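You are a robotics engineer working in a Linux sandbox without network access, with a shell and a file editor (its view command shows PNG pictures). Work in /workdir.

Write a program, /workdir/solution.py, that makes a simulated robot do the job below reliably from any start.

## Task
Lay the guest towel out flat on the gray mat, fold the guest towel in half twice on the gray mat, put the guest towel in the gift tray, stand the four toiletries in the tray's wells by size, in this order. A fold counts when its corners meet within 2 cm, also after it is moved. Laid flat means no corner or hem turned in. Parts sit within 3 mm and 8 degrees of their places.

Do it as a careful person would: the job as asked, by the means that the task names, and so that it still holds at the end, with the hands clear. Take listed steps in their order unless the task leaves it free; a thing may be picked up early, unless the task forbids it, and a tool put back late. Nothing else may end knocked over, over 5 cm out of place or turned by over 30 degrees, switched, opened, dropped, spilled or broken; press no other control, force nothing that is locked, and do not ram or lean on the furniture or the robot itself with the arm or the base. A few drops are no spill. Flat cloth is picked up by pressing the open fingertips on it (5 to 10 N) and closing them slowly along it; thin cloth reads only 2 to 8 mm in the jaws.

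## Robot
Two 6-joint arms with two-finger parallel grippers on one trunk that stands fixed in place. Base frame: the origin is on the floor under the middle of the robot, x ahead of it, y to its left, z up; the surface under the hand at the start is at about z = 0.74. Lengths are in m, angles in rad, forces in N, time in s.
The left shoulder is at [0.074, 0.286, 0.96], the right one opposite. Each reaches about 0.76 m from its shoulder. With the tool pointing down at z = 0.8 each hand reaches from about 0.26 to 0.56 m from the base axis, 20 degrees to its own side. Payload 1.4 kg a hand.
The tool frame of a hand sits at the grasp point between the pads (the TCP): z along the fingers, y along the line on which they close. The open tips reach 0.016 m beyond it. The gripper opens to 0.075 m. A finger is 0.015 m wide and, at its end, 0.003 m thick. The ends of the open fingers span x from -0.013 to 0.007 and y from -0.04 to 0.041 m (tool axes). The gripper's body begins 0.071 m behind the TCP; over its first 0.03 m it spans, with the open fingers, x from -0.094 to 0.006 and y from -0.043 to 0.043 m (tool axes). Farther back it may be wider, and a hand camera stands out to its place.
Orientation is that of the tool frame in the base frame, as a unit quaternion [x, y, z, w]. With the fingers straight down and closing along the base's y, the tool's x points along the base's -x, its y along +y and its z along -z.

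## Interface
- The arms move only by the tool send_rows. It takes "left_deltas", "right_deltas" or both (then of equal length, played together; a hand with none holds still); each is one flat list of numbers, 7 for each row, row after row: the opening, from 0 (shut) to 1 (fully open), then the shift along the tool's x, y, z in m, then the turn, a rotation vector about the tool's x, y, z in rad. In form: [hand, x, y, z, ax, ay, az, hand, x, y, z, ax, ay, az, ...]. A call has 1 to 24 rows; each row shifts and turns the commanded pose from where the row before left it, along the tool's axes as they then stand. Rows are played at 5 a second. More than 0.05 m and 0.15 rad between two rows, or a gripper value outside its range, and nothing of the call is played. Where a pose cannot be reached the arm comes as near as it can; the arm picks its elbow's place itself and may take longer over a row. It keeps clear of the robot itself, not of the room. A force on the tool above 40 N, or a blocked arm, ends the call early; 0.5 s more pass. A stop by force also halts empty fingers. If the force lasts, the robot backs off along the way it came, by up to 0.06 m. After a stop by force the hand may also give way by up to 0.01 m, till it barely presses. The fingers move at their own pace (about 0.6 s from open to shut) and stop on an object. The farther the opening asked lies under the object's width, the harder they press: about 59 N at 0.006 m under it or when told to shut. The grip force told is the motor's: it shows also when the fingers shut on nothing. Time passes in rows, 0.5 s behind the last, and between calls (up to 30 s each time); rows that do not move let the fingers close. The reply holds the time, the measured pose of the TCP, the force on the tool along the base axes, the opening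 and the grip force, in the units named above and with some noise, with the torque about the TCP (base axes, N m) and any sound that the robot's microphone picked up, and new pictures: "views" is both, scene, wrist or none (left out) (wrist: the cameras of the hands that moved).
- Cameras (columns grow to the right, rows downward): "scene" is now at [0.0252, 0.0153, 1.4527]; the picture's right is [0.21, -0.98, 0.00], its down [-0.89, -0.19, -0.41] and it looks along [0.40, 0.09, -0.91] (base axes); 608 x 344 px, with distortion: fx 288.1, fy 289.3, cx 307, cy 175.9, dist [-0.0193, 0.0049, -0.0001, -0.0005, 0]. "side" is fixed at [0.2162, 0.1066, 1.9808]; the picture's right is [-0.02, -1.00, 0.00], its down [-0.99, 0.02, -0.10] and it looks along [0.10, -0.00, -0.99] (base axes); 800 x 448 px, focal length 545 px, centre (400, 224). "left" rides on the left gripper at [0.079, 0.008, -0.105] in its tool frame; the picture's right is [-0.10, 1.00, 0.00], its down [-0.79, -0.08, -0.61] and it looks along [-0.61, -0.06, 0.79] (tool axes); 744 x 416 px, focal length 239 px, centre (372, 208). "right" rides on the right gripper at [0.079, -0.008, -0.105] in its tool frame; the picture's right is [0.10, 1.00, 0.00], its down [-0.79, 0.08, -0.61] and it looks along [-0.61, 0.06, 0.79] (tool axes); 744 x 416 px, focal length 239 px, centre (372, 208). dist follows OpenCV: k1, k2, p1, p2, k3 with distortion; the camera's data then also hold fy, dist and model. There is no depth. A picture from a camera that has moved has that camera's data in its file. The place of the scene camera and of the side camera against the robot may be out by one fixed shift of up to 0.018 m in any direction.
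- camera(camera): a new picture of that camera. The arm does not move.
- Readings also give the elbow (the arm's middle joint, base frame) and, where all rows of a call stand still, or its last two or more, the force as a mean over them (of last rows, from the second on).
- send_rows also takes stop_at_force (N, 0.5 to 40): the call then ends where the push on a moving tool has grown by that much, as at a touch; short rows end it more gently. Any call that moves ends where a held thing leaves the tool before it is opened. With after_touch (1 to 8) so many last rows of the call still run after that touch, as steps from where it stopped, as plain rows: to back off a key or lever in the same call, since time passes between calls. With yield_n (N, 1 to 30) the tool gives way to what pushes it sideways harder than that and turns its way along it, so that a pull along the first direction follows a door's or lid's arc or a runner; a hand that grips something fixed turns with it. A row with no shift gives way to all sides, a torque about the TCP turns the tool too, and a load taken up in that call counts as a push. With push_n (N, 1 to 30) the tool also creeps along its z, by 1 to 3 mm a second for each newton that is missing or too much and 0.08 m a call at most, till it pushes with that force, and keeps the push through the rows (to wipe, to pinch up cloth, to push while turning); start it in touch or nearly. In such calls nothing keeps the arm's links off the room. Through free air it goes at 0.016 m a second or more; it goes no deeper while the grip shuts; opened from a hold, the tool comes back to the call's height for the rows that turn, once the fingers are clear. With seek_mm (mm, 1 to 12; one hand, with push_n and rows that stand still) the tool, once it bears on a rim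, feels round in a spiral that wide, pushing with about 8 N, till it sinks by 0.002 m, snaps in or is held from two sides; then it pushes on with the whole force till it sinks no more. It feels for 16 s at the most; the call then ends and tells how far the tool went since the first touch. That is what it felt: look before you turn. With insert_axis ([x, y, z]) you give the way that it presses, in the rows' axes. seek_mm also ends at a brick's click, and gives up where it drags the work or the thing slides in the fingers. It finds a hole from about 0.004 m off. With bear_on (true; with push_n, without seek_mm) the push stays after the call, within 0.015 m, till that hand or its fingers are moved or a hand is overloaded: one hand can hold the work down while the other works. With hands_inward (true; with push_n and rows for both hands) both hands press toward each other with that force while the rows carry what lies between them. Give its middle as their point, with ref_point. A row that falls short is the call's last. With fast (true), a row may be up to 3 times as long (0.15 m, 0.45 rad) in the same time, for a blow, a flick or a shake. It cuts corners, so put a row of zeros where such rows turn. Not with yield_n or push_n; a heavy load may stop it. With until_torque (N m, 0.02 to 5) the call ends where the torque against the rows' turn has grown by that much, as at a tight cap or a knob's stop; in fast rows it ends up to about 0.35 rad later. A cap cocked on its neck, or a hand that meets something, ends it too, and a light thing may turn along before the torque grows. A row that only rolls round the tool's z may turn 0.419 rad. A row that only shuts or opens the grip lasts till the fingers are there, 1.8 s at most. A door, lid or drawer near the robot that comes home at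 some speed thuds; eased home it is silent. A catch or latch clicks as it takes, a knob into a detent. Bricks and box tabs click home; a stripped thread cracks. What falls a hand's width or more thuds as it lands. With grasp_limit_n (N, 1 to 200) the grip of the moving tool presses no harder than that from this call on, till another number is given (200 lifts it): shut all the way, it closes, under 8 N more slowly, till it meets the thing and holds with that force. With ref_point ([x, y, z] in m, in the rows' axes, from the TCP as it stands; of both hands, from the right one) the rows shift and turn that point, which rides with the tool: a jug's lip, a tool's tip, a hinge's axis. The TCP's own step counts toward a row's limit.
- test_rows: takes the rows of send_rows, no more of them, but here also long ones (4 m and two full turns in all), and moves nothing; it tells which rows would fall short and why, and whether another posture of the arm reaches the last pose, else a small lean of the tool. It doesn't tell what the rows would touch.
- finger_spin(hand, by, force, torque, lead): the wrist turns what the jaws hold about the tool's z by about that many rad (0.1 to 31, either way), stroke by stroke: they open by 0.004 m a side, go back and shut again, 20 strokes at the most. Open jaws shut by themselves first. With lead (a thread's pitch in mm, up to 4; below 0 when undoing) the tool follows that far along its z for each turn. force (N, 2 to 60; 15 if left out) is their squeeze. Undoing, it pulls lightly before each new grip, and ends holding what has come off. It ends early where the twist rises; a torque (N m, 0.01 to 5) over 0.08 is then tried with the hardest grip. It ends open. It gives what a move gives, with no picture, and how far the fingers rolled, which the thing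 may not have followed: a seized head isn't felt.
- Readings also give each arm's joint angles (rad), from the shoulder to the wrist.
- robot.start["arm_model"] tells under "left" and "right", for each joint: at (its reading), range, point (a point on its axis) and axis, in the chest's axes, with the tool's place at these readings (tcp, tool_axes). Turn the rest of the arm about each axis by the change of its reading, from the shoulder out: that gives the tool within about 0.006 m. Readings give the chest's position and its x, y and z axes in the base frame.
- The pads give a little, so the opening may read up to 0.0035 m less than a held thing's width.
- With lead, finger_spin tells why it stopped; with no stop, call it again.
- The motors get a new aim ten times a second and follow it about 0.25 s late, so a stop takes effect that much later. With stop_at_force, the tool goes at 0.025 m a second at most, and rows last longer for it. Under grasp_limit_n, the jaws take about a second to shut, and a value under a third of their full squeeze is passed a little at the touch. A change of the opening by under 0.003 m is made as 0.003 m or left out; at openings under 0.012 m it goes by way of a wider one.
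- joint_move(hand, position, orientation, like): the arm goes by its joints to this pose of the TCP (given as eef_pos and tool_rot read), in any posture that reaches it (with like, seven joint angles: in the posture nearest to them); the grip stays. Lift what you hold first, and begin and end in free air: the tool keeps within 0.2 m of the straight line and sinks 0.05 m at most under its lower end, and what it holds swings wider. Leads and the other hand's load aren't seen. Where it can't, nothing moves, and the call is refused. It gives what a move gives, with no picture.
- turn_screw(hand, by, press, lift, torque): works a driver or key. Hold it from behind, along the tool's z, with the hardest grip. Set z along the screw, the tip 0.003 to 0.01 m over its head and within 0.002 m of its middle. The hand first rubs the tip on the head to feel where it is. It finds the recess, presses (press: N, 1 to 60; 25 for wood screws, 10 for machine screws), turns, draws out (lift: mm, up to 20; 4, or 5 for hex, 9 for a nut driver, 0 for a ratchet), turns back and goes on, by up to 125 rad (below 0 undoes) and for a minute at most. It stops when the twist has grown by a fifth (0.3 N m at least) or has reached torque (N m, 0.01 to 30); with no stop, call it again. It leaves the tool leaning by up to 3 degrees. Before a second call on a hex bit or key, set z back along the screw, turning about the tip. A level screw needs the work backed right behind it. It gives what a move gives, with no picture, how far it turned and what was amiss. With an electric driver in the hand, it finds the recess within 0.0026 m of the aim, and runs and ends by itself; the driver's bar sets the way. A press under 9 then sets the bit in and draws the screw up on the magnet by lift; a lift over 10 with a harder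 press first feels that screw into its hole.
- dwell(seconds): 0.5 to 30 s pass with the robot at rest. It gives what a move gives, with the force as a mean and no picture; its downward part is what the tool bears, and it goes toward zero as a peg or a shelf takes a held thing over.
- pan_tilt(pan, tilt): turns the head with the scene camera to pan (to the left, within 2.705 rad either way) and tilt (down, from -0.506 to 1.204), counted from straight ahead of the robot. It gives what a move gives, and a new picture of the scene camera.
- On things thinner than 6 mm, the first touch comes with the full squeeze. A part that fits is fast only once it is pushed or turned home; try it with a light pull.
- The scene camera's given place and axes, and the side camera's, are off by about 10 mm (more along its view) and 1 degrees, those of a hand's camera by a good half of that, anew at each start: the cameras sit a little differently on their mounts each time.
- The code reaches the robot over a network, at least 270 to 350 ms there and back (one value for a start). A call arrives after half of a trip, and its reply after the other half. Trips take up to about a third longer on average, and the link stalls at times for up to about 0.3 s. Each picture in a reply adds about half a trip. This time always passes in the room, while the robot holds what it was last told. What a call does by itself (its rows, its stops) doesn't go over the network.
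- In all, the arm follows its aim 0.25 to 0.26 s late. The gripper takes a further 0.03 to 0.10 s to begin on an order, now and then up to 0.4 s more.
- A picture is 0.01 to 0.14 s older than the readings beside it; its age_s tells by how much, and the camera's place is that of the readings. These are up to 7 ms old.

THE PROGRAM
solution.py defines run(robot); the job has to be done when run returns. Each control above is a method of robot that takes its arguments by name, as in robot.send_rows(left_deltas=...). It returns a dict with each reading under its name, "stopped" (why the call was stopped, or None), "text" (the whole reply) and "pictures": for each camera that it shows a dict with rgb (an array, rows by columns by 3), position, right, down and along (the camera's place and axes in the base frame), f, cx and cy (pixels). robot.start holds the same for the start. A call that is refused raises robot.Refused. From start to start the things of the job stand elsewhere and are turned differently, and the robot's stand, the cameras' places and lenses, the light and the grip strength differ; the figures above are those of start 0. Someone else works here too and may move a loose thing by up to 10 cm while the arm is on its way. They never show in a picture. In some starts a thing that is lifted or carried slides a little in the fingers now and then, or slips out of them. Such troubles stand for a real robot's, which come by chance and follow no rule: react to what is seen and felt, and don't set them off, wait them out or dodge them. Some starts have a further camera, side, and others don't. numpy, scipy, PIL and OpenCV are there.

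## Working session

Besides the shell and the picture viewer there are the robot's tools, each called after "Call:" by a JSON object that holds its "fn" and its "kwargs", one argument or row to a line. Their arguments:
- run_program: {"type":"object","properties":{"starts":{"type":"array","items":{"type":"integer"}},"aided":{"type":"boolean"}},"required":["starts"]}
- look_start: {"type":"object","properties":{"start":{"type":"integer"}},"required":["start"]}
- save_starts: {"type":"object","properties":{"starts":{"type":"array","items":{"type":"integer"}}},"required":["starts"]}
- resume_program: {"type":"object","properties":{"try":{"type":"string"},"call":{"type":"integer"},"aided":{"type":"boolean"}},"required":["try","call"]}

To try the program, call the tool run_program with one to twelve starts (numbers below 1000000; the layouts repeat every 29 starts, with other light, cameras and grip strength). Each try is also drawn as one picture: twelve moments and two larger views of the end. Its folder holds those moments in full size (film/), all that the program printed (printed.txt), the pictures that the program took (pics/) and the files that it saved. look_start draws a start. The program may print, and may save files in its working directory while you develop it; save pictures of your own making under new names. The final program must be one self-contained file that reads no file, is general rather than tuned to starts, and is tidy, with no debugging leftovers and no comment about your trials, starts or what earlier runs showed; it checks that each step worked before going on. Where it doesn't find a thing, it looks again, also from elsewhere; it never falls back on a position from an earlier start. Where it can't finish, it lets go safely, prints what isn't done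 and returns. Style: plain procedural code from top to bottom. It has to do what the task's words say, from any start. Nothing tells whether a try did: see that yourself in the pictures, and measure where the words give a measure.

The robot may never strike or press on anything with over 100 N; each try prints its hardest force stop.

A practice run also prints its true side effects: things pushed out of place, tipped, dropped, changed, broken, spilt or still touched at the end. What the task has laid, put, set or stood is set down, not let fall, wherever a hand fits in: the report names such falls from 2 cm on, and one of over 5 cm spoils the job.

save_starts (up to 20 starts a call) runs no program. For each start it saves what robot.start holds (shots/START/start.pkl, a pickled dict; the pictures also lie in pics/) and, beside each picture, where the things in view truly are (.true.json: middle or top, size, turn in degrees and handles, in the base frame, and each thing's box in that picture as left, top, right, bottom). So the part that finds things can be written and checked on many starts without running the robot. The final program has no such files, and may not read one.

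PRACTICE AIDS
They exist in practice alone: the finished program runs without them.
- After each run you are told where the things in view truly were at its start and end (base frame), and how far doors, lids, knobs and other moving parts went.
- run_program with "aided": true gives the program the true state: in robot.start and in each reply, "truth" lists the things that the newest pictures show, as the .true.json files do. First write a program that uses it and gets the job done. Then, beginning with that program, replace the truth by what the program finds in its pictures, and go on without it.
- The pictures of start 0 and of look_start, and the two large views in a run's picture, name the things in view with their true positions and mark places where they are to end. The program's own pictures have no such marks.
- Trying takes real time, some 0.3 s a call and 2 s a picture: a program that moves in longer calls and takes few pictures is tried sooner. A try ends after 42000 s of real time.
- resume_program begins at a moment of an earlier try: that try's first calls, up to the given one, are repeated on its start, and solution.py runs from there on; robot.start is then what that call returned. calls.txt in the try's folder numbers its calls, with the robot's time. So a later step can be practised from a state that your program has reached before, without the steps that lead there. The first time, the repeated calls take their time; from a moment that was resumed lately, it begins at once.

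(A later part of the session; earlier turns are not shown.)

```bash
cd /workdir; cat src/h_cloth.py
```

```text
# ---------------------------------------------------------------- gripping cloth

DEPTH, INSET, LAYER = 0.026, 0.02, 0.0036
DICE = np.random.default_rng(0)
TURNS = np.stack(np.meshgrid(np.linspace(-1, 1, 9), np.arange(-18, 19) * 0.05, [0, 0.2, 0.45]), -1).reshape(-1, 3)


def clamp(edge_at, inward, side, depth=DEPTH, layers=1, play=0.3, floor=MAT_TOP):
    """A grip on an edge: one fingertip pins the cloth, on this side of the yaw, and the other scoops the edge up."""
    rise = LAYER * layers
    return dict(spot=edge_at + inward * depth, inward=inward, side=side, depth=depth, layers=layers, rise=rise, floor=floor,
                yaw=heading(inward) - side * np.pi / 2, tilt=0.0, play=play, kind="clamp", jaw=min(depth + 0.01 + 0.6 * rise, JAW))


def landing(edge_at, inward, side, depth=DEPTH, layers=1, floor=MAT_TOP, play=0.3):
    """A grip as it sets its edge down: only the pinning fingertip touches."""
    return {**clamp(edge_at, inward, side, depth, layers, play, floor), "kind": "landing"}


def nip(outer, inward, side, jaw, floor):
    """A grip on all four layers from above: both fingertips draw them up into a ridge."""
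    return {**clamp(outer, inward, side, jaw / 2, 4, 0.1, floor), "kind": "nip", "jaw": jaw}


def clamp_pose(grip, jaw, yaw, tilt, lean):
    """The fingertips' middle and the hand's angles when a grip has closed to this opening."""
    jaw = jaw * (grip["kind"] != "nip")
    cant = {"clamp": np.arcsin(grip["rise"] / max(jaw, 0.008 + 1.1 * grip["rise"])), "landing": -0.12, "nip": 0.0}[grip["kind"]] - lean
    place = grip["spot"] - grip["side"] * left_of(ray(yaw)) * jaw * np.cos(cant)[..., None] / 2
    height = grip["floor"] + grip["rise"] - jaw * np.sin(cant) / 2 + 0.005 * np.abs(np.sin(tilt))
    return at(place, height), np.stack([yaw, grip["side"] * cant, tilt], -1)


def clamp_step(grip, jaw, shift, rows=1):
    tip, angles = clamp_pose(grip, max(jaw, 0.004 + grip["rise"]), *grip["turn"])
    return tip_step(tip + shift, grip_axes(angles), jaw, rows)


def fit_turn(hand, grip):
    """Choose the yaw, tilt and lean that reach and room allow for a grip; returns their cost."""
    def lack_of(turns):
        lack = 0.0
        for jaw in (grip["jaw"], 0.004 + grip["rise"]):
            tip, angles = clamp_pose(grip, jaw, *turns.T)
            axes = grip_axes(angles)
            pressed = tip - axes[..., 2] * TIP - UP * 0.006
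            lack = lack + shortfall(hand, tip, axes, jaw) + np.maximum(0.5 - reach_margin(hand, pressed, axes) / 0.09, 0)
        return lack
    allowed = ((TURNS[:, 2] == 0) | (grip["kind"] == "landing")) & (np.abs(TURNS[:, 1]) < (0.31 if grip["layers"] > 2 else 1))
    changes = TURNS[allowed] * [grip["play"], 1, 1] - [0, grip["tilt"], 0]
    options = changes + [grip["yaw"], grip["tilt"], 0]
    grip["turn"], cost = cheapest(options, length(changes * [2, 1, 0.8]), lack_of)
    return cost


def holding(hand, least=0.0008):
    return state["jaw"][hand] == 0 and grip_width(hand) > least


def press(hand, force, rows):
    """Let the fingertips sink till they bear on what is under them."""
    down = {"insert_axis": (-state["aim"][hand][1][2]).tolist()} if abs(aimed_angles(hand)[2]) > 0.15 else {}
    move({hand: [step(rows=rows)]}, push_n=force, **down)
    for _ in range(4):
        if state["reply"][hand + "_ft_force"][2] < 5:
            move({hand: [step(state["aim"][hand][0] - UP * 0.003), step(rows=2)]})


def lift_off(hand):
    move({hand: [step(state["aim"][hand][0] + UP * 0.02, rows=2), air_step(hand, aimed_tip(hand) + UP * 0.07, aimed_angles(hand), rows=2)]})


def slide(hand, spot, shift, spin=0.0):
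    """Press on the cloth with the open fingertips and push it along the mat, turning it about them."""
    park([other for other in HANDS if other != hand])
    angles = np.array([(bearing(hand, spot) + bearing(hand, spot + shift) - spin) / 2, 0.0, 0.0])
    angles = eased(hand, at(spot, CLOTH_TOP), angles, JAW)[0]
    if travel({hand: (at(spot, 0.8), angles)}, JAW):
        press(hand, 6.5, 20)
        move({hand: [tip_step(aimed_tip(hand) + at(shift, 0.0), grip_axes(angles + [spin, 0, 0])), step(rows=2)]}, 0.012, push_n=6.5)
        lift_off(hand)


def take(grips, rim, squeeze=200):
    """Grip the cloth where it lies as the rim tells, scooping deeper with each try; returns whether the hands hold it."""
    park([h for h in HANDS if h not in grips and not holding(h)])
    for least in (0.0022, 0.0016, 0.0012):
        if max(fit_turn(h, grip) for h, grip in grips.items()) > 14:
            return False
        poses = {h: clamp_pose(grip, grip["jaw"], *grip["turn"]) for h, grip in grips.items()}
        if not travel({h: (tip + UP * 0.06, angles) for h, (tip, angles) in poses.items()}, JAW, "wrist"):
            return False
        shifts, over, closing = {}, {}, {}
        for hand, grip in grips.items():
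            stack = grip["floor"] + grip["rise"] - ground(grip["spot"])
            shifts[hand] = drift(seen(hand), rim, grip["spot"], 0.06 + 4 * stack, grip["floor"] + grip["rise"])
            log("drift", hand, shifts[hand], grip["turn"], grip["spot"])
            if shifts[hand] is None:
                return False
            over[hand] = clamp_step(grip, grip["jaw"], at(shifts[hand], 0.007 + 0.65 * stack), 3)
        if not move({h: [leg] for h, leg in over.items()}):
            return False
        settle({h: leg[:2] for h, leg in over.items()}, 0.002, 2)
        for hand, grip in grips.items():
            press(hand, 6.5, 8 + int((grip["floor"] + grip["rise"] - ground(grip["spot"])) / 0.004))
            tip, angles = poses[hand]
            log("down", hand, fingertip(hand) - tip - at(shifts[hand], 0.0), grip_angles(measured(hand)[1]), state["reply"][hand + "_ft_force"])
            sunk = aimed_tip(hand) - tip + at(-0.008 * ray(angles[0]) * np.sin(angles[2]), 0.001 - 0.002 * ramp(length(tip[:2] - arm_base(hand)), 0.22, 0.32))
            closing[hand] = [clamp_step(grip, jaw, sunk) for jaw in np.arange(grip["jaw"], 0.0085 + grip["rise"], -0.004)]
            closing[hand] += [clamp_step(grip, 0.0, sunk + UP * 0.0003 * k) for k in range(4)]
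        if grip["kind"] == "nip":
            move({hand: [step(jaw=0.026, rows=8)]}, push_n=8.0, grasp_limit_n=200)
            move({hand: [step(jaw=0.0, rows=3), step(rows=3)]}, views=DEV_VIEWS, grasp_limit_n=squeeze)
        else:
            move({h: legs[:-4] for h, legs in closing.items()}, grasp_limit_n=200)
            move({h: legs[-4:] for h, legs in closing.items()}, views=DEV_VIEWS, grasp_limit_n=squeeze)
        for hand, grip in grips.items():
            if state["jaw"][hand] > 0 or state["reply"][hand + "_finger_force"] < min(25, 0.6 * squeeze):
                move({hand: [step(jaw=0.0), step(rows=2)]})
                log("squeeze", state["reply"][hand + "_finger_force"])
            log("closed", hand, fingertip(hand) - clamp_pose(grip, 0.004 + grip["rise"], *grip["turn"])[0] - at(shifts[hand], 0.0), grip_width(hand), state["reply"][hand + "_ft_force"])
            if holding(hand, least):
                grip["spot"] = grip["spot"] + shifts[hand]
            else:
                move({hand: [step(jaw=grip["jaw"], rows=4)]})
                grip["rise"] += 0.0018
        grips = {h: grip for h, grip in grips.items() if not holding(h)}
        if not grips:
            return True
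    return False


def carry(tracks, speed=0.035, views=None):
    """Lead gripping hands along their tracks (fingertip place and wished angles); returns whether they still hold."""
    paths, before = {h: [] for h in tracks}, {h: (aimed_tip(h), aimed_angles(h)) for h in tracks}
    for stops in zip(*tracks.values()):
        after = {h: (tip, unwound(h, tip, wish)) for h, (tip, wish) in zip(tracks, stops)}
        count = 1 + int(max(length(after[h][0] - before[h][0]) for h in tracks) / (2.01 * speed + 0.02))
        for hand in tracks:
            paths[hand] += [air_step(hand, *(a + (b - a) * k / count for a, b in zip(before[hand], after[hand])))
                            for k in range(1, count + 1)]
        before = after
    return move(paths, speed, views) and all(holding(h) for h in tracks)


def hover(grip, back, height, cant):
    """A track's stop over a grip's place, so far toward the cloth's body, with the fingers leaning that way."""
    yaw, tilt, lean = grip["turn"]
    return at(grip["spot"] + grip["inward"] * back, grip["floor"] + height), (yaw, grip["side"] * (cant - 1.5 * lean), tilt)


def laying(grip, hang, drag):
    """The track that brushes hanging cloth down, so that it lies flat behind its edge when that has come to a grip's place."""
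    stops = [(hang + drag + 0.01, hang + 0.04, 0.15), (hang + drag - 0.025, hang, 0.25),
             (hang + drag - 0.08, hang - 0.045, 0.3), (0.025, 0.028 + grip["rise"], 0.3)]
    return [hover(grip, *stop) for stop in stops]


def steady_tilt(hand, grip, track_of):
    """Give a grip the tilt that also serves the track that goes with it; returns what the two cost."""
    fit_turn(hand, grip)
    grip["tilt"] = grip["turn"][1]
    for tip, (yaw, cant, _) in track_of(grip):
        grip["tilt"] = eased(hand, tip, (yaw, cant, grip["tilt"]), 0.008)[0][2]
    cost = fit_turn(hand, grip)
    return cost + 0.5 * abs(grip["turn"][1]) + max(eased(hand, tip, wish, 0.008)[1] for tip, wish in track_of(grip))


def poise(grips, height=0.012):
    """Bring the held edges to rest so high over their places, in the posture in which they are set down."""
    over = {h: clamp_step(grip, 0.0, UP * height, 2) for h, grip in grips.items()}
    move({h: [leg] for h, leg in over.items()})
    settle({h: leg[:2] for h, leg in over.items()})


def set_down(grips, height=0.012, brush=0.0):
    """From their poise: pin the held edges, let them unroll, brush over them so far, and lift the hands off."""
    paths = {}
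    for hand, grip in grips.items():
        (aim_p, aim_R), (p, R, _, _) = state["aim"][hand], clamp_step(grip, 0.0, UP * height)
        log("set", hand, measured(hand)[0] - p, grip["spot"], grip["turn"])
        off, twist = aim_p - p - UP * 0.002, aim_R @ R.T
        legs = [clamp_step(grip, 0.0, off, 4)]
        legs += [clamp_step(grip, jaw, off) for jaw in np.linspace(0.008 + grip["rise"], grip["jaw"], 8)]
        legs += [clamp_step(grip, grip["jaw"], off + UP * z, 2) for z in (0.0, 0.015)]
        tip, angles = clamp_pose(grip, grip["jaw"], *grip["turn"])
        tip = tip + off - at(grip["inward"] * brush, 0.0)
        paths[hand] = [step(p, twist @ R, jaw, rows) for p, R, jaw, rows in legs]
        paths[hand] += [air_step(hand, tip + UP * z, angles, grip["jaw"], rows) for z, rows in ((0.015, 1 + int(brush / 0.01)), (0.03, 2), (0.07, 2))]
    if state.get("fine"):
        move({h: path[:10] for h, path in paths.items()}, views=DEV_VIEWS); tw("opened")
        paths = {h: path[10:] for h, path in paths.items()}
    move(paths)


def slip_out(hand, end, drop, slope):
    """Lower the slanted fingers so far, raise the upper one, and draw them out from under the edge that they hold."""
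    p, R = state["aim"][hand]
    log("slip", fingertip(hand) - at(end["spot"], end["floor"]), grip_angles(measured(hand)[1]), grip_width(hand))
    jaw, loose = grip_width(hand) + 0.012, p - UP * drop + R[:, 1] * np.sign(R[2, 1]) * 0.006
    move({hand: [step(p - UP * drop, rows=3), step(loose, jaw=jaw, rows=3), step(rows=2)]}, views=DEV_VIEWS)
    tw("opened")
    p = loose + at(-end["inward"], slope) * (end["depth"] + 0.025)
    move({hand: [step(p, rows=9), air_step(hand, p + R[:, 2] * TIP + UP * 0.05, aimed_angles(hand) * [1, 0.5, 1], jaw + 0.02, 3)]})


def stroke(hand, start, end, height):
    """Draw the trailing fingertips from one place to another, just above the cloth, which pushes humps out of it."""
    lying = landing(end, unit(start - end), 1 if np.cos(heading(end - start) + np.pi / 2 - bearing(hand, end)) > 0 else -1, 0.0)
    lying["turn"] = np.array([lying["yaw"], 0.0, 0.0])
    run = length(start - end)
    if travel({hand: hover(lying, run, height + 0.035, 0.3)}, 0.008):
        over = air_step(hand, *hover(lying, run, height + 0.008, 0.3), rows=3)
        move({hand: [over]})
        settle({hand: over[:2]})
        move({hand: [air_step(hand, *hover(lying, back, height, 0.3), rows=2) for back in np.linspace(run, 0, 5)]})
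        log("stroked", fingertip(hand)[2] - MAT_TOP)
        move({hand: [air_step(hand, *hover(lying, 0.0, height + 0.05, 0.15))]})


def open_hands(hands):
    for hand in hands:
        if state["jaw"][hand] == 0:
            move({hand: [air_step(hand, aimed_tip(hand) + UP * z, aimed_angles(hand), 0.04, 3) for z in (0.0, 0.06)]})


def let_go():
    """Trail whatever cloth the hands hold down onto the mat, and open them."""
    held = [h for h in HANDS if holding(h) and aimed_tip(h)[2] > 0.82]
    open_hands([h for h in HANDS if h not in held])
    if held:
        park([h for h in HANDS if h not in held])
        first = {"left": 0.15 if len(held) > 1 else -0.03, "right": -0.15 if len(held) > 1 else -0.08}
        carry({h: [(at(from_frame(stop, state["place"]), z), aimed_angles(h) * [1, 0, 0])
                   for stop, z in (([0.14, first[h]], 0.95), ([0.02, SIDE[h] * 0.15], 0.77))] for h in held})
        open_hands(held)


# ---------------------------------------------------------------- laying the towel flat

def room_around(points):
    """How far these places on the mat are from all that stands on it."""
    return np.min([box_distance(in_frame(points, pose), half) - rounding for pose, half, rounding, _ in state["solids"].values()], 0)


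def hem_clamp(place, hand):
    return clamp(from_frame([0.0, SIDE[hand] * (LONG / 2 - INSET)], place), ray(place[2]), -1)


def work_place():
    """Where the flat towel lies best for both hands: the middle of its near hem, and the heading across it."""
    mat, options = state["mat"], []
    near = max(0.014 - MAT[0], 0.255 - mat[0])
    for v in np.arange(-0.15, MAT[1] - LONG / 2 - 0.02, 0.01):
        place = np.append(from_frame([near, v], mat), mat[2])
        room = room_around(from_frame(box_points([0, -LONG / 2, 0], [SHORT, LONG / 2, 0], (9, 9, 1))[:, :2], place)).min()
        if room > 0.025 and len(options) < 8:
            far = turned_over(hem_clamp(place, "right"), from_frame([SHORT / 2 + 0.022, -LONG / 2], place), -left_of(ray(mat[2])), INSET + 0.01, DEPTH)
            cost = fit_turn("right", hem_clamp(place, "right")) + fit_turn("right", far)
            cost += fit_turn("left", clamp(from_frame([0.09, -LONG / 2], place), left_of(ray(mat[2])), 1, 0.035, 2, 0.15))
            options.append((cost - 8 * min(room, 0.045) + 2 * v, place))
    log("place", [(round(float(c), 2), round(float(p[1]), 3)) for c, p in options])
    return min(options, key=lambda option: option[0])[1] if options else None


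def corner_clamp(tip, onward, side, inset=INSET):
    """A grip on the hem that runs on from a tip, or on the one that runs back from it."""
    along = tip["on"] if onward else tip["back"]
    grip = clamp(tip["at"] + along * inset, left_of(along) * (1 if onward else -1), side, play=0.45)
    return {**grip, "inset": inset, "corner": tip["at"], "onward": onward}


def free_corner(rim, shown, away, chance):
    """A grip for the left hand on what looks most like a free corner, far from a place; chance varies the choice."""
    options = []
    for tip in tips(rim, shown):
        looks = 0.8 * abs(tip["angle"] - 1.57) - 8 * length(tip["at"] - away) + 3 * tip["at"][0] + chance * DICE.random()
        for side in (1, -1):
            grip = corner_clamp(tip, False, side)
            options.append((looks + 0.3 * fit_turn("left", grip) + 0.3 * (side > 0), grip))
    cost, grip = min(options, key=lambda option: option[0], default=(np.inf, None))
    return grip if cost < 1.5 + chance else None


def anchor_for(middle):
    """Where a swung corner is best put down: well away from the heap, on its near right, and handy for the right hand."""
    place = state["place"]
    spots = from_frame(plan_grid(0.015, (0.0, -LONG / 2 - 0.06), (0.11, 0.0)).reshape(-1, 2), place)
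    far, room = length(spots - middle), room_around(spots)
    cost = 6 * np.abs(spots[:, 0] - middle[0] + 0.09) + 30 * np.maximum(0.295 - far, 0) + 1.5 * np.maximum(far - 0.32, 0)
    cost += 15 * np.maximum(0.045 - room, 0) + 10 * (room < 0.025) + 6 * np.maximum(length(spots - arm_base("right")) - 0.54, 0)
    best = np.argsort(cost)[:8]
    cost = cost[best] + [0.6 * fit_turn("right", clamp(spot + [0.0, INSET], ray(place[2]), -1)) for spot in spots[best]]
    return np.append(spots[best[cost.argmin()]], place[2] + 0.2)


def swing(grip, middle, low):
    """Open the heap by the held corner, which ends within the right hand's reach; returns where, or None.

    Low, the corner peels the heap open over its far side; otherwise the towel is hung up and trailed out."""
    top = from_frame([0.13, LONG / 2 + 0.07], state["place"])
    anchor = anchor_for(middle if low else top)
    end = landing(from_frame([INSET, 0.0], anchor), left_of(ray(anchor[2])), -grip["side"] if low else 1, play=0.9)
    log("anchor", anchor, anchor[:2] - middle, fit_turn("left", end), end["turn"])
    start, first, last = aimed_tip("left")[:2], aimed_angles("left")[0], unwound("left", end["spot"], end["turn"])[0]
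    if low:
        out, over = middle[0] + 0.09, min(anchor[1], middle[1] - 0.28)
        stops = [((start + [out, start[1] - 0.03]) / 2, 0.075), ([out, start[1] - 0.04], 0.1), ([out - 0.01, (start[1] + over) / 2 - 0.03], 0.1),
                 ([out - 0.04, over], 0.1), (from_frame([0.05, -0.005], anchor), 0.08)]
        yaws = np.linspace(first, last, 6)
    else:
        stops = [(start + (top - start) * run, z) for run, z in ((0.2, 0.14), (0.5, 0.26), (0.8, 0.37))] + [(top, V["hang"])] * 6
        stops += [(top + (end["spot"] - top) * run, z * V["hang"]) for run, z in ((0.06, 0.88), (0.26, 0.66), (0.55, 0.39), (0.85, 0.15))]
        yaws = [first, (first + bearing("left", start)) / 2] + [bearing("left", xy) for xy, _ in stops[1:-1]] + [last]
    track = [(at(xy, CLOTH_TOP + z), (yaw, 0.0, 3.2 * max(z - 0.11, 0))) for (xy, z), yaw in zip([(start, 0.035)] + stops, yaws)]
    if not carry({"left": track + [hover(end, 0.01, 0.025, 0.2)]}, 0.03):
        return None
    move({"left": [clamp_step(end, 0.0, UP * 0.012, 3)]})
    set_down({"left": end})
    return anchor[:2]


def hem_pairs(rim, shown, corner):
    """Pairs of the rim's tips, in the rim's order, each with a doubt that they end a long hem.

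    Where a corner is known to lie, its hems may still be gathered into pleats."""
    found, pairs = tips(rim, shown), []

    def run(a, b):
        return (b["index"] - a["index"]) % len(rim) * 0.002

    def short_hem(a, b):
        square = max(a["angle"], b["angle"]) < 1.95
        return square and 0.2 < length(b["at"] - a["at"]) < SHORT + 0.01 and 0.225 < run(a, b) < SHORT + 0.028 and bow(rim, a["at"], b["at"]) < 0.03
    for a in found:
        for b in found:
            chord = b["at"] - a["at"]
            known = corner is not None and min(length(tip["at"] - corner) for tip in (a, b)) < 0.07
            if 0.13 < length(chord) < LONG + 0.07 and run(a, b) < 0.5 and (known or not short_hem(a, b)):
                beside = any(short_hem(c, a) or short_hem(b, c) for c in found)
                doubt = 4 * sum(max(tip["angle"] - 1.85, 0) for tip in (a, b)) - 0.7 * beside + (-0.5 if known else 0.9 * (corner is not None))
                doubt += (3 if known else 6 if beside else 20) * max(0.3 - run(a, b), 0)
                doubt += 12 * max(run(a, b) - 0.41, 0) + 15 * max(length(chord) - LONG, 0)
                aligned = a["on"] @ unit(chord), -b["back"] @ unit(chord)
                doubt += 4 * (1 - max(aligned))
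                doubt += sum(4 * max(2.1 - c["angle"], 0) for c in found if 0 < run(a, c) < run(a, b))
                bulge = ((a["at"] - np.roll(rim, -a["index"], 0)[:int(run(a, b) / 0.002)]) @ left_of(unit(chord))).max()
                crossing = min(aligned) > 0.96 and max(a["angle"], b["angle"]) < 1.9 and 0.315 < length(chord) < LONG + 0.01
                pairs.append((min(doubt + 25 * max(bulge - 0.05, 0), 0.6 if crossing else np.inf), a, b))
    return pairs


def long_hem(rim, shown, corner, far_doubt):
    """Grips for both hands on what looks like the corners of a long hem, or None; a far doubt below zero doubts near hems."""
    pairs = [(doubt + max(far_doubt * np.sign(b["at"][1] - a["at"][1]), 0), a, b) for doubt, a, b in hem_pairs(rim, shown, corner)]
    for doubt, a, b in sorted(pairs, key=lambda pair: pair[0])[:4]:
        near = b["at"][1] < a["at"][1]
        clean = bow(rim, a["at"], b["at"]) < 0.025 and length(a["at"] - b["at"]) > LONG - 0.04
        grips = {}
        for hand, tip in (("right", b if near else a), ("left", a if near else b)):
            inset = 0.045 if clean and (tip["angle"] < 1.62 or hand == "right") else INSET
            grips[hand] = corner_clamp(tip, tip is a, -1 if near else 1, inset)
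        cost = sum(fit_turn(h, grip) for h, grip in grips.items())
        log("pair", true_pair(a["at"], b["at"]), round(doubt, 2), round(cost, 2), length(a["at"] - b["at"]), [g["inset"] for g in grips.values()], a["angle"], b["angle"])
        if doubt < max(1.5, far_doubt - 0.5) and cost < 10:
            return grips
    return None


def take_anew(hand, grips):
    """Find a corner that has shifted in the hand's own picture, and grip it there."""
    grip = grips[hand]
    if not travel({hand: (at(grip["spot"], 0.82), grip["turn"] * [1, 0, 0] + [0, 0, grip["turn"][1]])}, JAW, "wrist"):
        return False
    rim, shown = outline(seen(hand), grip["corner"], 0.11, 0.002)
    near = [] if rim is None else [tip for tip in tips(rim, shown) if length(tip["at"] - grip["corner"]) < 0.06]
    log("anew", hand, len(near))
    if near:
        grips[hand] = corner_clamp(min(near, key=lambda tip: tip["angle"]), grip["onward"], grip["side"], grip["inset"])
    return bool(near) and take({hand: grips[hand]}, rim)


def take_both(grips, rim):
    """Grip a hem with both hands; where its ends lie close, the left one first draws its end out of the right one's way."""
    def taken(hands):
        return take({h: grips[h] for h in hands}, rim) or all(holding(h) or take_anew(h, grips) for h in hands)
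    apart = grips["left"]["spot"] - grips["right"]["spot"]
    if length(apart) > 0.25:
        return taken(HANDS)
    if not taken(["left"]):
        return False
    tip, angles = aimed_tip("left"), aimed_angles("left") * [1, 0, 1]
    aside = tip[:2] + unit(unit(apart) + [0, 1]) * (0.27 - length(apart))
    return carry({"left": [(tip + UP * 0.025, angles), (at(aside, 0.79), angles)]}, 0.03) and taken(["right"])


def spread(held):
    """With a long hem in both hands: hang the towel, draw the hem taut, and lay the towel down toward the robot."""
    place, hang, lifts = state["place"], SHORT - DEPTH, {}
    sideways = {h: SIDE[h] * (LONG / 2 - grip["inset"] - 0.001) for h, grip in held.items()}
    for hand, grip in held.items():
        start, first = aimed_tip(hand), aimed_angles(hand) * [1, 0, 1]
        top, wish = from_frame([0.1, sideways[hand] - SIDE[hand] * 0.018], place), np.array([place[2] + np.pi / 2, 0, first[2]])
        lifts[hand] = [(at(start[:2] + (top - start[:2]) * run - grip["inward"] * back, max(MAT_TOP + z, start[2])), first + (wish - first) * run)
                       for run, back, z in ((0.0, 0.01, 0.025), (0.4, 0.035, 0.07), (0.8, 0.02, 0.18), (1, 0.0, 0.29), (1, 0.0, 0.29))]
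    if not carry(lifts, 0.035, DEV_SCENE):
        return False
    sideways = {h: sideways[h] - SIDE[h] * 0.018 for h in HANDS}
    for stage in range(7):
        if stage:
            sideways = {h: sideways[h] + (SIDE[h] * 0.009 if stage < 3 else 0.018 * (h == "left")) for h in HANDS}
            move({h: [air_step(h, at(from_frame([0.1, sideways[h]], place), lift[-1][0][2]), lift[-1][1], rows=2), step()]
                  for h, lift in lifts.items()})
        lacking = sideways["left"] - sideways["right"] - length(fingertip("left") - fingertip("right"))
        log("stretch", stage, lacking)
        if lacking > (0.014 if stage < 2 else 0.008) or not all(holding(h) for h in HANDS):
            sideways = {h: sideways[h] - SIDE[h] * max(lacking / 2 - 0.003, 0) for h in HANDS}
            break
    tw("hung1")
    grips = {h: landing(from_frame([0.0, sideways[h]], place), ray(place[2]), -1) for h in HANDS}
    for drag in (0.05, 0.035, 0.02, 0.005):
        costs = [steady_tilt(h, grip, lambda grip: laying(grip, hang, drag)) for h, grip in grips.items()]
        if max(costs) < 10:
            break
    log("spread", lacking, drag, costs, [g["turn"] for g in grips.values()])
    tracks = {h: laying(grip, hang, drag) for h, grip in grips.items()}
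    if not carry({h: track[:1] * 4 + track[1:] for h, track in tracks.items()}, 0.028):
        return False
    poise(grips)
    set_down(grips)
    return True


def lay_flat(lies, corner=None):
    """Open the towel out until it lies flat; returns its rim, or None. It lies as a "heap", as a "strip" or "anyhow"."""
    best, spreads, stalled, swings = 0.0, 0, 0, 0
    for attempt in range(45):
        park(HANDS)
        rim, shown = towel_outline()
        if rim is None:
            continue
        tw("look")
        uneven, opened = unevenness(rim, shown, np.array([SHORT, LONG])), area(rim) / (LONG * SHORT)
        log("uneven", uneven, opened, lies, spreads, stalled)
        if uneven.max() < 1:
            return rim
        if dev_late(): return None
        middle = rim.mean(0)
        if lies == "heap" and not attempt:
            anchor = anchor_for(middle)[:2]
            crowded = max(0.3 - length(anchor - middle), 0) + max(0.055 - room_around(anchor), 0)
            if crowded > 0.02:
                slide("left", middle, ray(state["place"][2] + np.pi / 2) * min(crowded + 0.01, 0.09))
                continue
        if opened > best + 0.03:
            best, stalled = opened, 0
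        doubled = lies == "strip" and opened < 0.62 and not swings
        if doubled:
            far_doubt = 2.0 if spreads else -2.0
        elif not spreads:
            far_doubt = 3.0 if lies == "heap" and swings == 1 else 0.3
        else:
            far_doubt = -0.8 if stalled % 2 or opened < 0.6 and not stalled else 0.5
        promising = opened > 0.42 and stalled < 2 + doubled + 3 * ramp(opened, 0.6, 0.9) and (swings or lies != "heap" or opened > 0.68)
        grips = long_hem(rim, shown, corner, far_doubt) if promising else None
        if grips:
            for grip in grips.values():
                grip["rise"] -= V["thin"] * doubled
            done = take_both(grips, rim) and spread(grips)
            spreads, stalled, corner = spreads + done, stalled + 1, None if done or stalled else corner
            if not done and holding("left") and not holding("right") and aimed_tip("left")[2] > 0.82:
                log("LOST")
                open_hands(["right"])
                park(["right"])
                corner = swing(grips["left"], middle, False)
                best, spreads, swings = 0.0, 0, swings + 1
        else:
            grip = free_corner(rim, shown, middle if corner is None else corner, 0.7 * (attempt > 1))
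            corner = swing(grip, middle, lies == "heap" and not swings) if grip and take({"left": grip}, rim) else None
            done = corner is not None
            best, spreads, swings = 0.0, 0, swings + done
        if not done:
            log("MISS")
            let_go()
    return None
```

```bash
cd /workdir; cat src/i_fold.py; cat src/x16.py; cat src/dev.py
```

```text
# ---------------------------------------------------------------- folding

POISE, HANG = 0.028, 0.14


def laid_on(corner, target, inward, outward, side, inset, flap, layers, floor):
    """A grip as it lays its corner on a target near the corner below; so much cloth unrolls from the fingers."""
    end = landing(target - outward * inset, inward, side, flap, layers, floor)
    return {**end, "corner": corner, "outward": outward}


def turned_over(grip, corner, outward, inset, flap):
    """The grip as it lays its edge, turned over, on a corner that lies below."""
    end = laid_on(corner, corner, -grip["inward"], outward, -grip["side"], inset, flap, grip["layers"], MAT_TOP + LAYER * grip["layers"])
    return {**end, "tilt": grip["tilt"], "jaw": grip["jaw"] + 0.015}


def follow_edge(hand, end):
    """Shift an edge's place with the hem below it, as the slanted hand's camera has just seen that."""
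    corner = edge_near(seen(hand), end["corner"], -end["inward"], end["outward"], MAT_TOP + 0.003)
    log("edge", end["corner"], corner, fingertip(hand))
    tw("hover")
    if corner is not None:
        end.update(spot=end["spot"] + corner - end["corner"], corner=corner)


def follow_corners(ends, limit):
    """Shift the edges' places with the corners below them, as the hand cameras have just seen these."""
    for hand, end in ends.items():
        level = end["floor"] + 0.5 * (end["floor"] - ground(end["spot"])) - 0.002
        corner = corner_near(seen(hand), end["corner"], -end["inward"], end["outward"], level)
        log("far", hand, end["corner"], corner, (fingertip(hand)[:2] - (end["corner"] if corner is None else corner)) @ end["inward"], fingertip(hand)[2] - MAT_TOP)
        if corner is not None and length(corner - end["corner"]) < limit:
            end.update(spot=end["spot"] + corner - end["corner"], corner=corner)
    tw("hover")


def lay_on(ends, stops, brush, first=0.05, rounds=3):
    """Line the held edges up with the corners below while the layers still slide on each other, then set them straight down."""
    follow_corners(ends, first)
    for hand, end in ends.items():
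        fit_turn(hand, end)
    for stop in stops:
        if not carry({h: [hover(end, *stop)] * 3 for h, end in ends.items()}, 0.015, "wrist"):
            return False
        follow_corners(ends, 0.018)
    move({h: [clamp_step(end, 0.0, UP * POISE, 3)] for h, end in ends.items()})
    for k in range(rounds):
        goals = {h: clamp_step(end, 0.0, UP * POISE)[:2] for h, end in ends.items()}
        off = {h: goal for h, goal in goals.items() if not k or length(goal[0] - measured(h)[0]) > 0.003}
        if not off or not correct(off, "wrist"):
            break
        follow_corners({h: ends[h] for h in off}, 0.018)
    set_down(ends, POISE, brush)
    return True


def first_fold(rim):
    """Lift the near hem, which draws the far one within reach, and lay it on that."""
    near_left, near_right, far_right, far_left = corners_of(rim)
    along = unit(near_left - near_right)
    ahead, grips, ends = -left_of(along), {}, {}

    def track_of(grip):
        return [hover(grip, *stop) for stop in ((0.0, 0.03, 0.3), (-0.02, 0.15, 0.2), (0.0, 0.11, 0.0), (0.04, 0.075, -0.3))]
    for hand, corner in (("right", near_right), ("left", near_left)):
        grips[hand] = clamp(corner - SIDE[hand] * along * V["inset"], ahead, -1, play=0.15)
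        steady_tilt(hand, grips[hand], track_of)
    if not take(grips, rim) or not carry({h: track_of(grip) + track_of(grip)[-1:] for h, grip in grips.items()}, 0.025, "wrist"):
        return False
    for hand, grip in grips.items():
        outward = SIDE[hand] * along
        ends[hand] = turned_over(grip, grip["spot"] + ahead * 0.135 + outward * V["inset"], outward, V["inset"] - 0.003 - SIDE[hand] * V["pre"][hand], V["flap1"][hand])
    return lay_on(ends, ((0.034, 0.042, 0.3), (0.006, 0.058, 0.1)), 0.035)


def slant_for(hand, end, height, slope, most, jaw):
    """The largest cant with which a hand can set an edge down and slip out from under it."""
    cants = np.arange(most, 0.25, -0.05)
    tip, (yaw, _, tilt) = hover(end, 0.0, height, 0.0)
    axes = grip_axes(np.column_stack([np.full(len(cants), yaw), end["side"] * cants, np.full(len(cants), tilt)]))
    lack = sum(shortfall(hand, tip + at(-end["inward"], slope) * out, axes, jaw) for out in (0.0, 0.5 * end["depth"], end["depth"] + 0.025))
    return cants[lack.argmin()]


def second_fold(rim):
    """Lay the strip's left end on its right one. The fingers roll over with it, so that its two layers stay together."""
    _, near_moves, moves, stays = corners_of(rim)[[1, 0, 3, 2]]
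    along = unit(stays - moves)
    grip = clamp(moves + unit(near_moves - moves) * V["from2"], along, -1, V["depth2"], 2, play=0.15)
    flap = V["depth2"] - 0.01
    radius, high = (length(stays - moves) - grip["depth"] - flap) / 2, LONG / 2 - grip["depth"] + V["high2"]

    def track_of(grip):
        arc = ((0.7, 0.4), (1.1, 0.2), (1.5, 0.0), (1.85, -0.2), (2.15, -0.35))
        return [hover(grip, 0.012, 0.035, 0.5)] + [hover(grip, radius * (1 - np.cos(a)), high * np.sin(a), cant) for a, cant in arc]
    log("fold2", steady_tilt("left", grip, track_of))
    track = track_of(grip)
    if not take({"left": grip}, rim, V["squeeze"]) or not carry({"left": track + track[-1:]}, 0.025, "wrist"):
        return False
    end = turned_over(grip, stays, left_of(along), V["from2"] - 0.003 - V["across2"], flap + V["short2"])
    follow_corners({"left": end}, 0.08)
    end["turn"] = np.array([grip["turn"][0], grip["turn"][1], 0.0])
    cant = slant_for("left", end, 0.016, 0.15, V["cant2"], V["jaw2"])
    if not carry({"left": [hover(end, 0.025, 0.075, 0.45)] * 2}, 0.015, "wrist"):
        return False
    follow_corners({"left": end}, 0.03)
    if not carry({"left": [hover(end, 0.004, 0.045, cant)] * 2}, 0.015, "wrist"):
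        return False
    follow_edge("left", end)
    cant = slant_for("left", end, 0.016, 0.15, cant, V["jaw2"])
    move({"left": [air_step("left", *hover(end, 0.0, 0.027, cant), rows=3)]})
    for k in range(3):
        goal = air_step("left", *hover(end, 0.0, 0.027, cant))[:2]
        if k and length(goal[0] - measured("left")[0]) < 0.003 or not correct({"left": goal}, "wrist"):
            break
        follow_edge("left", end)
    tw("held2")
    slip_out("left", end, 0.011, 0.15)
    return True


def open_second(rim, pose, half):
    """Turn the folded towel's upper half back, so that it lies as a strip again."""
    inward = -ray(pose[2])
    grip = clamp(from_frame(half - [0, 0.027], pose), inward, 1, 0.045, 1, 0.15, MAT_TOP + 3 * LAYER)
    grip["rise"] = V["rise4"]
    end = landing(from_frame(half - [LONG + 0.015, 0.027], pose), -inward, -1, 0.035, 2)

    def track_of(grip):
        return [hover(grip, *stop) for stop in ((0.01, 0.03, 0.5), (0.05, 0.09, 0.3), (0.14, 0.125, 0.0), (0.23, 0.09, -0.3))]
    steady_tilt("left", grip, track_of)
    fit_turn("left", end)
    if not take({"left": grip}, rim, 12) or not carry({"left": track_of(grip) + [hover(end, 0.0, 0.04, 0.3)]}, 0.025):
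        return False
    poise({"left": end})
    set_down({"left": end}, 0.012, 0.03)
    return True


def packet_grip(pose, half, side, floor):
    """A grip near the folded towel's corners; its frame's x runs to its open end, and the corners lie to the left."""
    askew, from_end, from_hem, jaw = V["how"][:4]
    return {**nip(from_frame(half - [from_end, from_hem], pose), -ray(pose[2] + askew), side, jaw, floor), "pose": pose}


def laying_packet(end):
    """The track that brushes the hanging packet down, and then its flap the other way."""
    short = end["jaw"] / 2 - 0.01
    stops = [(HANG + 0.02, HANG + 0.04, 0.0), (HANG - 0.015, HANG, 0.0), (HANG - 0.065, HANG - 0.045, -0.1),
             (short, 0.055, -V["how"][5]), (short, 0.035, -V["how"][5]), (short + V["how"][4], 0.022, 0.0)]
    return [hover(end, *stop) for stop in stops]


def strain(hand, grip):
    """What a grip on all layers costs a hand: it holds them best upright, within easy reach."""
    out = grip["spot"] - arm_base(hand)
    return fit_turn(hand, grip) + 3 * abs(grip["turn"][1]) + 3 * max(length(out) - 0.42, 0) + 0.1 * abs(wrap(grip["yaw"] - heading(out)))


def plan_carry(pose, half, goals, floor):
    """The cheapest way to take the folded towel from a pose to one of the goals: its cost, the hand, and the two grips."""
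    plans = []
    for hand in V["hands"]:
        for side in (1, -1):
            grip = packet_grip(pose, half, side, ground(pose[:2]))
            cost = strain(hand, grip)
            for goal in goals if cost < 10 else []:
                end = packet_grip(goal, half, side, floor)
                plans.append((cost + steady_tilt(hand, end, laying_packet) + strain(hand, end), hand, grip, end))
    return min(plans, key=lambda plan: plan[0], default=(np.inf, None, None, None))


def tray_poses(half):
    """The two ways in which the folded towel can lie in the tray's compartment, with the spare length at its open end."""
    lies = state["tray"][2] + np.array([0.5, -0.5]) * np.pi
    return [np.append(from_frame(COMPARTMENT, state["tray"]) - ray(lie) * np.clip(0.107 - half[0], 0, 0.015), lie) for lie in lies]


def handy_pose(pose, half):
    """A pose on the mat to which the folded towel can be carried, and from which it goes best into the tray."""
    options = []
    for hand in HANDS:
        for side in (1, -1):
            ends = [packet_grip(goal, half, side, FLOOR) for goal in tray_poses(half)]
            options.append((min(strain(hand, end) for end in ends), hand, side))
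    _, hand, side = min(options)
    log("tray hands", options)
    options = []
    for turned in -np.array([0.5, 0.65, 0.8, 0.95]) * np.pi:
        for spot in plan_grid(0.04, (0.09, -0.14), (0.18, 0.15)).reshape(-1, 2):
            goal = np.append(from_frame(spot, state["place"]), state["place"][2] + turned)
            corners = from_frame(box_points([*-half, 0], [*half, 0], (5, 5, 1))[:, :2], goal)
            if room_around(corners).min() > 0.035 and box_distance(in_frame(corners, state["mat"]), MAT).max() < -0.01:
                grip = packet_grip(goal, half, side, MAT_TOP)
                stretch = max(length(grip["spot"] - arm_base(h)) for h in (hand, "left"))
                options.append((3 * max(stretch - 0.4, 0.33 - stretch, 0) + 0.1 * abs(wrap(goal[2] - pose[2])) + 0.5 * length(goal[:2] - pose[:2]), goal, grip))
    found = [(cost + strain(hand, grip), goal) for cost, goal, grip in sorted(options, key=lambda option: option[0])[:12]]
    log("handy", [(round(float(c), 2), g) for c, g in found[:4]])
    return min(found, key=lambda option: option[0], default=(0, pose))[1]


def carry_packet(rim, hand, grip, end):
    """Hang the folded towel up by a ridge near its corners, lay it down as the end grip tells, and press the ridge out."""
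    log("carry", hand, grip["side"], grip["turn"], end["turn"], end["pose"])
    if not take({hand: grip}, rim, V["how"][6]):
        return False
    tw("nipped")
    track = laying_packet(end)
    top, wish = track[0]
    passed = np.linspace(grip["spot"] + grip["inward"] * 0.8 * HANG, top[:2], 20)
    under = [solid[3] for solid in state["solids"].values() if box_distance(in_frame(passed, solid[0]), solid[1]).min() < 0.13]
    high = max(max(under + [MAT_TOP]) + HANG + 0.06, top[2])
    stops = (0.0, 0.04, 0.0), (0.2 * HANG, 0.7 * HANG, 0.0), (0.55 * HANG, HANG + 0.02, 0.0), (0.65 * HANG, high - grip["floor"], 0.0)
    if not carry({hand: [hover(grip, *stop) for stop in stops]}, 0.03):
        return False
    first = aimed_angles(hand)
    places = sweep(hand, aimed_tip(hand), at(top, high), 4)
    if not carry({hand: [(place, first + (unwound(hand, top, wish) - first) * k / 4) for k, place in enumerate(places)]}, 0.04):
        return False
    if not carry({hand: track[:1] * 4}, 0.03, DEV_BOTH):
        return False
    tw("over4")
    if not carry({hand: track[:-2]}, 0.022):
        return False
    settle({hand: air_step(hand, *track[-3])[:2]}, 0.004, 1)
    move({hand: [air_step(hand, *stop, rows=4) for stop in track[-2:]]})
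    press(hand, 6.5, 10)
    if state.get("fine"): look(hand); state["robot"].note(state["reply"].get("truth")); tw("landed")
    ahead = at(-end["inward"] * (end["jaw"] / 2 - 0.01 + V["how"][4]), 0.0)
    p = state["aim"][hand][0]
    move({hand: [step(p + ahead * 0.4, jaw=grip_width(hand) + 0.004, rows=4), step(p + ahead, jaw=end["jaw"], rows=7), step(rows=2)]}, push_n=6.5)
    lift_off(hand)
    return True

DEV_VIEWS,DEV_SCENE,DEV_BOTH=None,None,'wrist'
def now(): return state['reply']['time_s']
def fake(): return 'fake' in os.getcwd()
def after(tag,z):
    park(HANDS); rim,shown=towel_outline(z); return rim,tw(tag)
def look_packet(tag,heading_,order,tray=False):
    rim,c=after(tag,0.772 if tray else 0.757); pose,half=packet_pose(rim,heading_); log('packet',pose,half)
    return rim,pose,half,c[order][:,:2]
def peek_at(corner,angle,z,hands,tag,sign=1):
    e,h=ray(angle),sign*left_of(ray(angle)); m=corner-0.01*(e+h); used=None
    for name,a,b,up in [('top',0.02,0.02,0.16),('diag',0.06,0.06,0.13)][:1 if tag=='2' else 2]:
        opts=[(peek_pose(k,at(m+e*a+h*b,z+up+more),at(m,z)),k,more) for k in hands for more in (0,0.03) if length(m-arm_base(k))<0.68 and used in (None,k)]
        if not opts: return
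        (goal,cost),k,more=min(opts,key=lambda o:o[0][1]+20*o[2]+2*length(m-arm_base(o[1])))
        log('peek',name,k,more,round(cost,2),goal[1])
        if cost<3: used=k; travel({k:goal},JAW,'wrist'); tw(name+tag)
def peek_packet(pose,half,tray,hands=HANDS):
    peek_at(from_frame(half,pose),pose[2],(FLOOR if tray else MAT_TOP)+0.014,hands,'4')
def span(c): return 0 if fake() else length(c[:,None]-c).max()
def strip_look(tag):
    rim,c=after(tag,0.749); y=np.argsort(c[:,1]); R=y[:2][np.argsort(c[y[:2],2])]; L=y[2:][np.argsort(c[y[2:],2])]; order=[L[0],L[1],R[1],R[0]][::-1]
    return rim,([3,3,2,2] if fake() else order),fake() or max(span(c[R,:2]),span(c[L,:2]))<0.025 and length(c[L[0]]-c[R[0]])>0.34
HOWS=[(0.0,0.022,0.035,0.065,0.025,0.45,15),(0.6,0.022,0.022,0.07,0.025,0.45,15),(0.0,0.02,0.06,0.065,0.025,0.45,15),(0.3,0.025,0.028,0.06,0.008,0.45,15),(0.0,0.03,0.035,0.06,0.025,0.2,200),(0.6,0.016,0.016,0.06,0.012,0.45,200),(0.0,0.015,0.035,0.072,0.012,0.45,15)]
FOLDS=[dict(depth2=0.05,squeeze=5.5,high2=0.005),dict(depth2=0.06,squeeze=5.5,high2=0.0),dict(depth2=0.05,squeeze=12,high2=0.005),dict(depth2=0.04,squeeze=5.5,high2=-0.01)]
def run(robot):
    global V,DEV_VIEWS
    n=startno(); robot=Spy(robot); begin(robot); v=n//29%12; state['late']=1000
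    V=dict(way=-1,cant2=0.95,from2=0.027,jaw2=0.026,hands=['left'],hang=0.46,thin=0.0016*(v%2),rise4=(0.003,0.005)[v//2%2],short2=0.004,
           inset=0.02,flap1=dict(left=0.040,right=0.039),across2=-0.003,end=1060)
    if fake(): survey(); truth_solids()
    else: log('survey',look_around(),state.get('mat'),state.get('tray'),true_thing('gift tray'),state['solids'].get('board'),true_thing('black prep board'))
    place=state['place']=work_place(); log('place',place); k=f=v; lies,corner='heap',None
    home=np.append(from_frame([0.085,-0.07+max(0.36-place[1],0)],place),place[2]-np.pi/2)
    for cycle in range(4):
        try:
            glide=0.005*((v//3+cycle)%2); V.update(pre=dict(left=-glide,right=-glide))
            state['fine']=False; DEV_VIEWS=None
            if now()>V['end']-60: return
            rim=lay_flat(lies,corner); lies,corner='anyhow',None
            if rim is None: return
            log('FLAT'); log(V)
            if now()>V['end']-70: return
            if not first_fold(rim): log('MISS'); let_go(); continue
            rim,order,good=strip_look('fold1'); DEV_VIEWS='wrist'
            nl,nr,fr,fl=corners_of(rim)
            peek_at(fl,place[2],0.749,['left'],'2'); peek_at(fr,place[2],0.749,HANDS,'2',-1)
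            for trial in range(2):
                nl,nr,fr,fl=corners_of(rim); shift=np.array([max(0.25-nl[0],-0.04),np.clip(0.2-fr[1],0,0.12)])
                if (v//6+cycle+trial)%2 and length(shift)>0.025 and not fake():
                    slide('left',(nl+fl)/2+unit(fr-fl)*0.06,shift); rim,order,good=strip_look('fold1')
                V.update(FOLDS[f%4]); f+=1; log(V); state['fine']=False
                done=second_fold(rim)
                if not done: log('MISS'); let_go(); break
                state['expect']=None; state['fine']=True
                rim,pose,half,c=look_packet('fold2',place[2]-np.pi/2,order); done=span(c)<0.09
                if not done: break
                peek_packet(pose,half,False,['left'])
                stroke('left',from_frame(half-[0.12,0.028],pose),from_frame(half-[-0.005,0.028],pose),0.027)
                rim,pose,half,c=look_packet('after stroke',pose[2],order)
                if trial or cycle or span(c)<0.017 and v%2 or fake(): break
                done=open_second(rim,pose,half)
                if not done: log('MISS'); let_go(); break
                rim,order,done=strip_look('fold1')
                if not done: lies='strip'; break
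            if not done: continue
            for op in range(4):
                if now()>V['end'] or span(c)>0.05: break
                V['how']=HOWS[k%7]; k+=1; log('how',V['how']); V['hands']=HANDS
                inside=ground(pose[:2])>0.75; into=op==2 and not inside
                goals,floor=(tray_poses(half),FLOOR) if into else ([home+[0,0,-0.3*V['how'][0]]],MAT_TOP)
                if inside: goals=[handy_pose(home,half),home]
                cost,hand,grip,end=plan_carry(pose,half,goals,floor); log('op',into,cost)
                if cost>1.5 and not inside:
                    goal=handy_pose(pose,half) if into else goals[0]; state['expect']=goal; log('op slide',goal)
                    slide('left',pose[:2],goal[:2]-pose[:2],wrap(goal[2]-pose[2]))
                    rim,pose,half,c=look_packet('after slide',goal[2],order); log('lies',pose-goal)
                    cost,hand,grip,end=plan_carry(pose,half,goals,floor); log('op',into,cost)
                if cost>13: continue
                if not carry_packet(rim,hand,grip,end): log('MISS'); let_go(); end=grip
                state['expect']=end['pose']; inside=ground(end['pose'][:2])>0.75
                rim,pose,half,c=look_packet('after tray' if inside else 'after mat',end['pose'][2],order,inside); log('lies',in_frame(pose,end['pose']),wrap(pose[2]-end['pose'][2]))
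                if span(c)<0.06: peek_packet(pose,half,inside)
            if now()>V['end']-90: return
            if span(c)>0.06 or ground(pose[:2])>0.75: continue
            if length(pose[:2]-home[:2])>0.05 or abs(wrap(pose[2]-home[2]))>0.25:
                state['expect']=home; slide('left',pose[:2],home[:2]-pose[:2],wrap(home[2]-pose[2])); rim,pose,half,c=look_packet('after slide',home[2],order)
            state['fine']=False; DEV_VIEWS=None
            if (v+cycle)%3:
                log('REDO reverse')
                if open_second(rim,pose,half): lies='strip'
                else: log('MISS'); let_go()
            else:
                log('REDO hang')
                grip=clamp(from_frame(half-[0,0.02],pose),-ray(pose[2]),1,0.04,1,0.3,MAT_TOP+3*LAYER); grip['rise']=0.001
                if take({'left':grip},rim): corner=swing(grip,pose[:2],False)
                if corner is None: log('MISS'); let_go()
            if fake(): return
        except Exception:
            import traceback; log('ERROR',traceback.format_exc()); let_go(); lies,corner='anyhow',None

# ---- DEV
import os, pickle, time as _time
np.set_printoptions(precision=4,suppress=True,linewidth=200)
def startno(): return int(os.getcwd().split('start')[-1].split('_')[0])
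def log(*a):
    with open('log.txt','a') as f: print(f"[{state['reply']['time_s']:.0f}]" if state else '',*a,file=f)
class Spy:
    def __init__(s,robot):
        os.makedirs('pics',exist_ok=True); s.r=robot; s.start=robot.start; s.Refused=robot.Refused; s.seen=set(os.listdir('pics')); s.n=0; s.t0=_time.time(); s.truth=robot.start.get('truth'); s.known={}; s.note(s.truth)
        s.rec('start',{},robot.start,sorted(f for f in s.seen if f.endswith('png')))
    def note(s,t):
        for th in (t if isinstance(t,list) else t['things']) if t else []:
            if 'centre' in th: s.known[th['name']]=th
    def rec(s,name,kw,r,files):
        d={k:v for k,v in r.items() if k!='pictures'}
        d['pictures']={c:{k:v for k,v in p.items() if k!='rgb'} for c,p in (r.get('pictures') or {}).items()}
        with open('trace.pkl','ab') as f: pickle.dump(dict(n=s.n,call=name,kw=kw,reply=d,files=files,real=_time.time()-s.t0,aim=dict(state.get('aim',{})),mount=dict(state.get('mount',{})),st={k:state.get(k) for k in ('error','head','cast','mat','mount','tray','solids','things')}),f)
    def __getattr__(s,name):
        fn=getattr(s.r,name)
        def call(**kw):
            r=fn(**kw); s.n+=1
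            now=set(os.listdir('pics')); files=sorted(f for f in now-s.seen if f.endswith('png')); s.seen=now
            s.rec(name,kw,r,files)
            if r.get('truth'): s.truth=r['truth']; s.note(s.truth)
            hs=[h for h in HANDS if h+'_deltas' in kw]
            with open('log.txt','a') as f:
                print(f"  #{s.n} t={r.get('time_s')} real={_time.time()-s.t0:.0f} {name}",{k:(len(v)//7 if 'deltas' in k else v) for k,v in kw.items()},
                  *[f"{h[0]} {r[h+'_eef_pos']} F{r[h+'_ft_force']} w{r[h+'_grip_width']} g{r[h+'_finger_force']}" for h in hs if h+'_eef_pos' in r],(r.get('stopped') or '')[:90],['NOTE '+l[:170] for l in r['text'].split('\n') if 'out of reach' in l or 'leant' in l or 'sound' in l or 'thud' in l] or '',files,file=f)
            return r
        return call
def true_thing(name): return state['robot'].known.get(name)
def tw(tag=''):
    T=true_thing('guest towel')
    if T is None: log(tag,'no towel'); return state.get('T')
    c=np.array(T['own_corners']); state['T']=c
    log(tag,'TOWEL',c.tolist(),'open',T['lies_open'],'top',T['top_z'],'edges',np.round(np.linalg.norm(c-np.roll(c,-1,0),axis=1),3),'diag',np.round(np.linalg.norm(c[:2]-c[2:],axis=1),3))
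    return c
def truth_solids():
    t,b=true_thing('gift tray'),true_thing('black prep board')
    if t: state['tray']=np.array([*t['centre'][:2],np.radians(t['yaw'])]); state['solids'].update(tray_solids(state['tray']))
    state['solids']['board']=(np.array([*b['centre'][:2],np.radians(b['yaw']+90)]) if b else state['mat']+[-0.01,-0.28,0],BOARD_HALF,0,BOARD_TOP)
    for k in ['hand cream pot','bath salts tube','rose oil vial','balm stick']:
        t=true_thing(k)
        if t: state['solids'][k]=(np.array([*t['centre'][:2],0]),np.zeros(2),max(t['size'][:2])/2,t['foot_top_z'][1])
def next_job():
    import json,fcntl
    with open('/workdir/tmp/queue.json','r+') as f:
        fcntl.flock(f,fcntl.LOCK_EX); q=json.load(f); job=q.pop(0); f.seek(0); f.truncate(); json.dump(q,f)
    return job
def restore(run):
    t=state['reply']['time_s']; tr=[]
    with open(f'/workdir/runs/{run}/trace.pkl','rb') as f:
        while True:
            try: tr.append(pickle.load(f))
            except EOFError: break
    k=min(range(len(tr)-1),key=lambda k:abs((tr[k]['reply'].get('time_s') or -9)-t))
    state.update({a:b for a,b in tr[k+1]['st'].items() if b is not None}); state['aim']=tr[k+1]['aim']
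    state['sent']={h:reading_for(h,*state['aim'][h]) for h in HANDS}
    state['jaw']={h:(0.0 if grip_width(h)<0.015 else min(grip_width(h),JAW)) for h in HANDS}
    for e in tr[:k+1]: state['robot'].note(e['reply'].get('truth'))
    log('restored',run,tr[k]['n'],t,tr[k]['reply']['time_s'])
def play(legs,**k):
    return move({h:[l[h] for l in legs] for h in legs[0]},**k)
NAMES={'pot':'hand cream pot','tube':'bath salts tube','vial':'rose oil vial','balm':'balm stick'}
def off_truth(name,foot,axes):
    t=true_thing(NAMES[name])
    return 'no truth' if t is None else f"off {np.round((foot+axes[:,2]*TOILETRIES[name][4]/2-t['centre'])*1000,1)} tilt {np.degrees(np.arccos(min(axes[2,2],1))):.0f}/{t['tilt']}"
def truth_in_well(name):
    t,y=true_thing(NAMES[name]),true_thing('gift tray')
    if t is None or y is None: return 'no truth'
    return f"TRUE {np.round((t['centre'][:2]-from_frame([WELL_LINE,WELLS[name][0]],np.array([*y['centre'][:2],np.radians(y['yaw'])])))*1000,1)} z {t['foot_top_z'][0]} tilt {t['tilt']}"
def true_pair(a,b):
    if state.get('T') is None: return '??'
    return ''.join('ABCD'[d.argmin()] if d.min()<0.02 else '-' for d in [length(state['T'][:,:2]-p) for p in (a,b)])
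def dev_late(): return state['reply']['time_s']>state.get('late',1e9)
```

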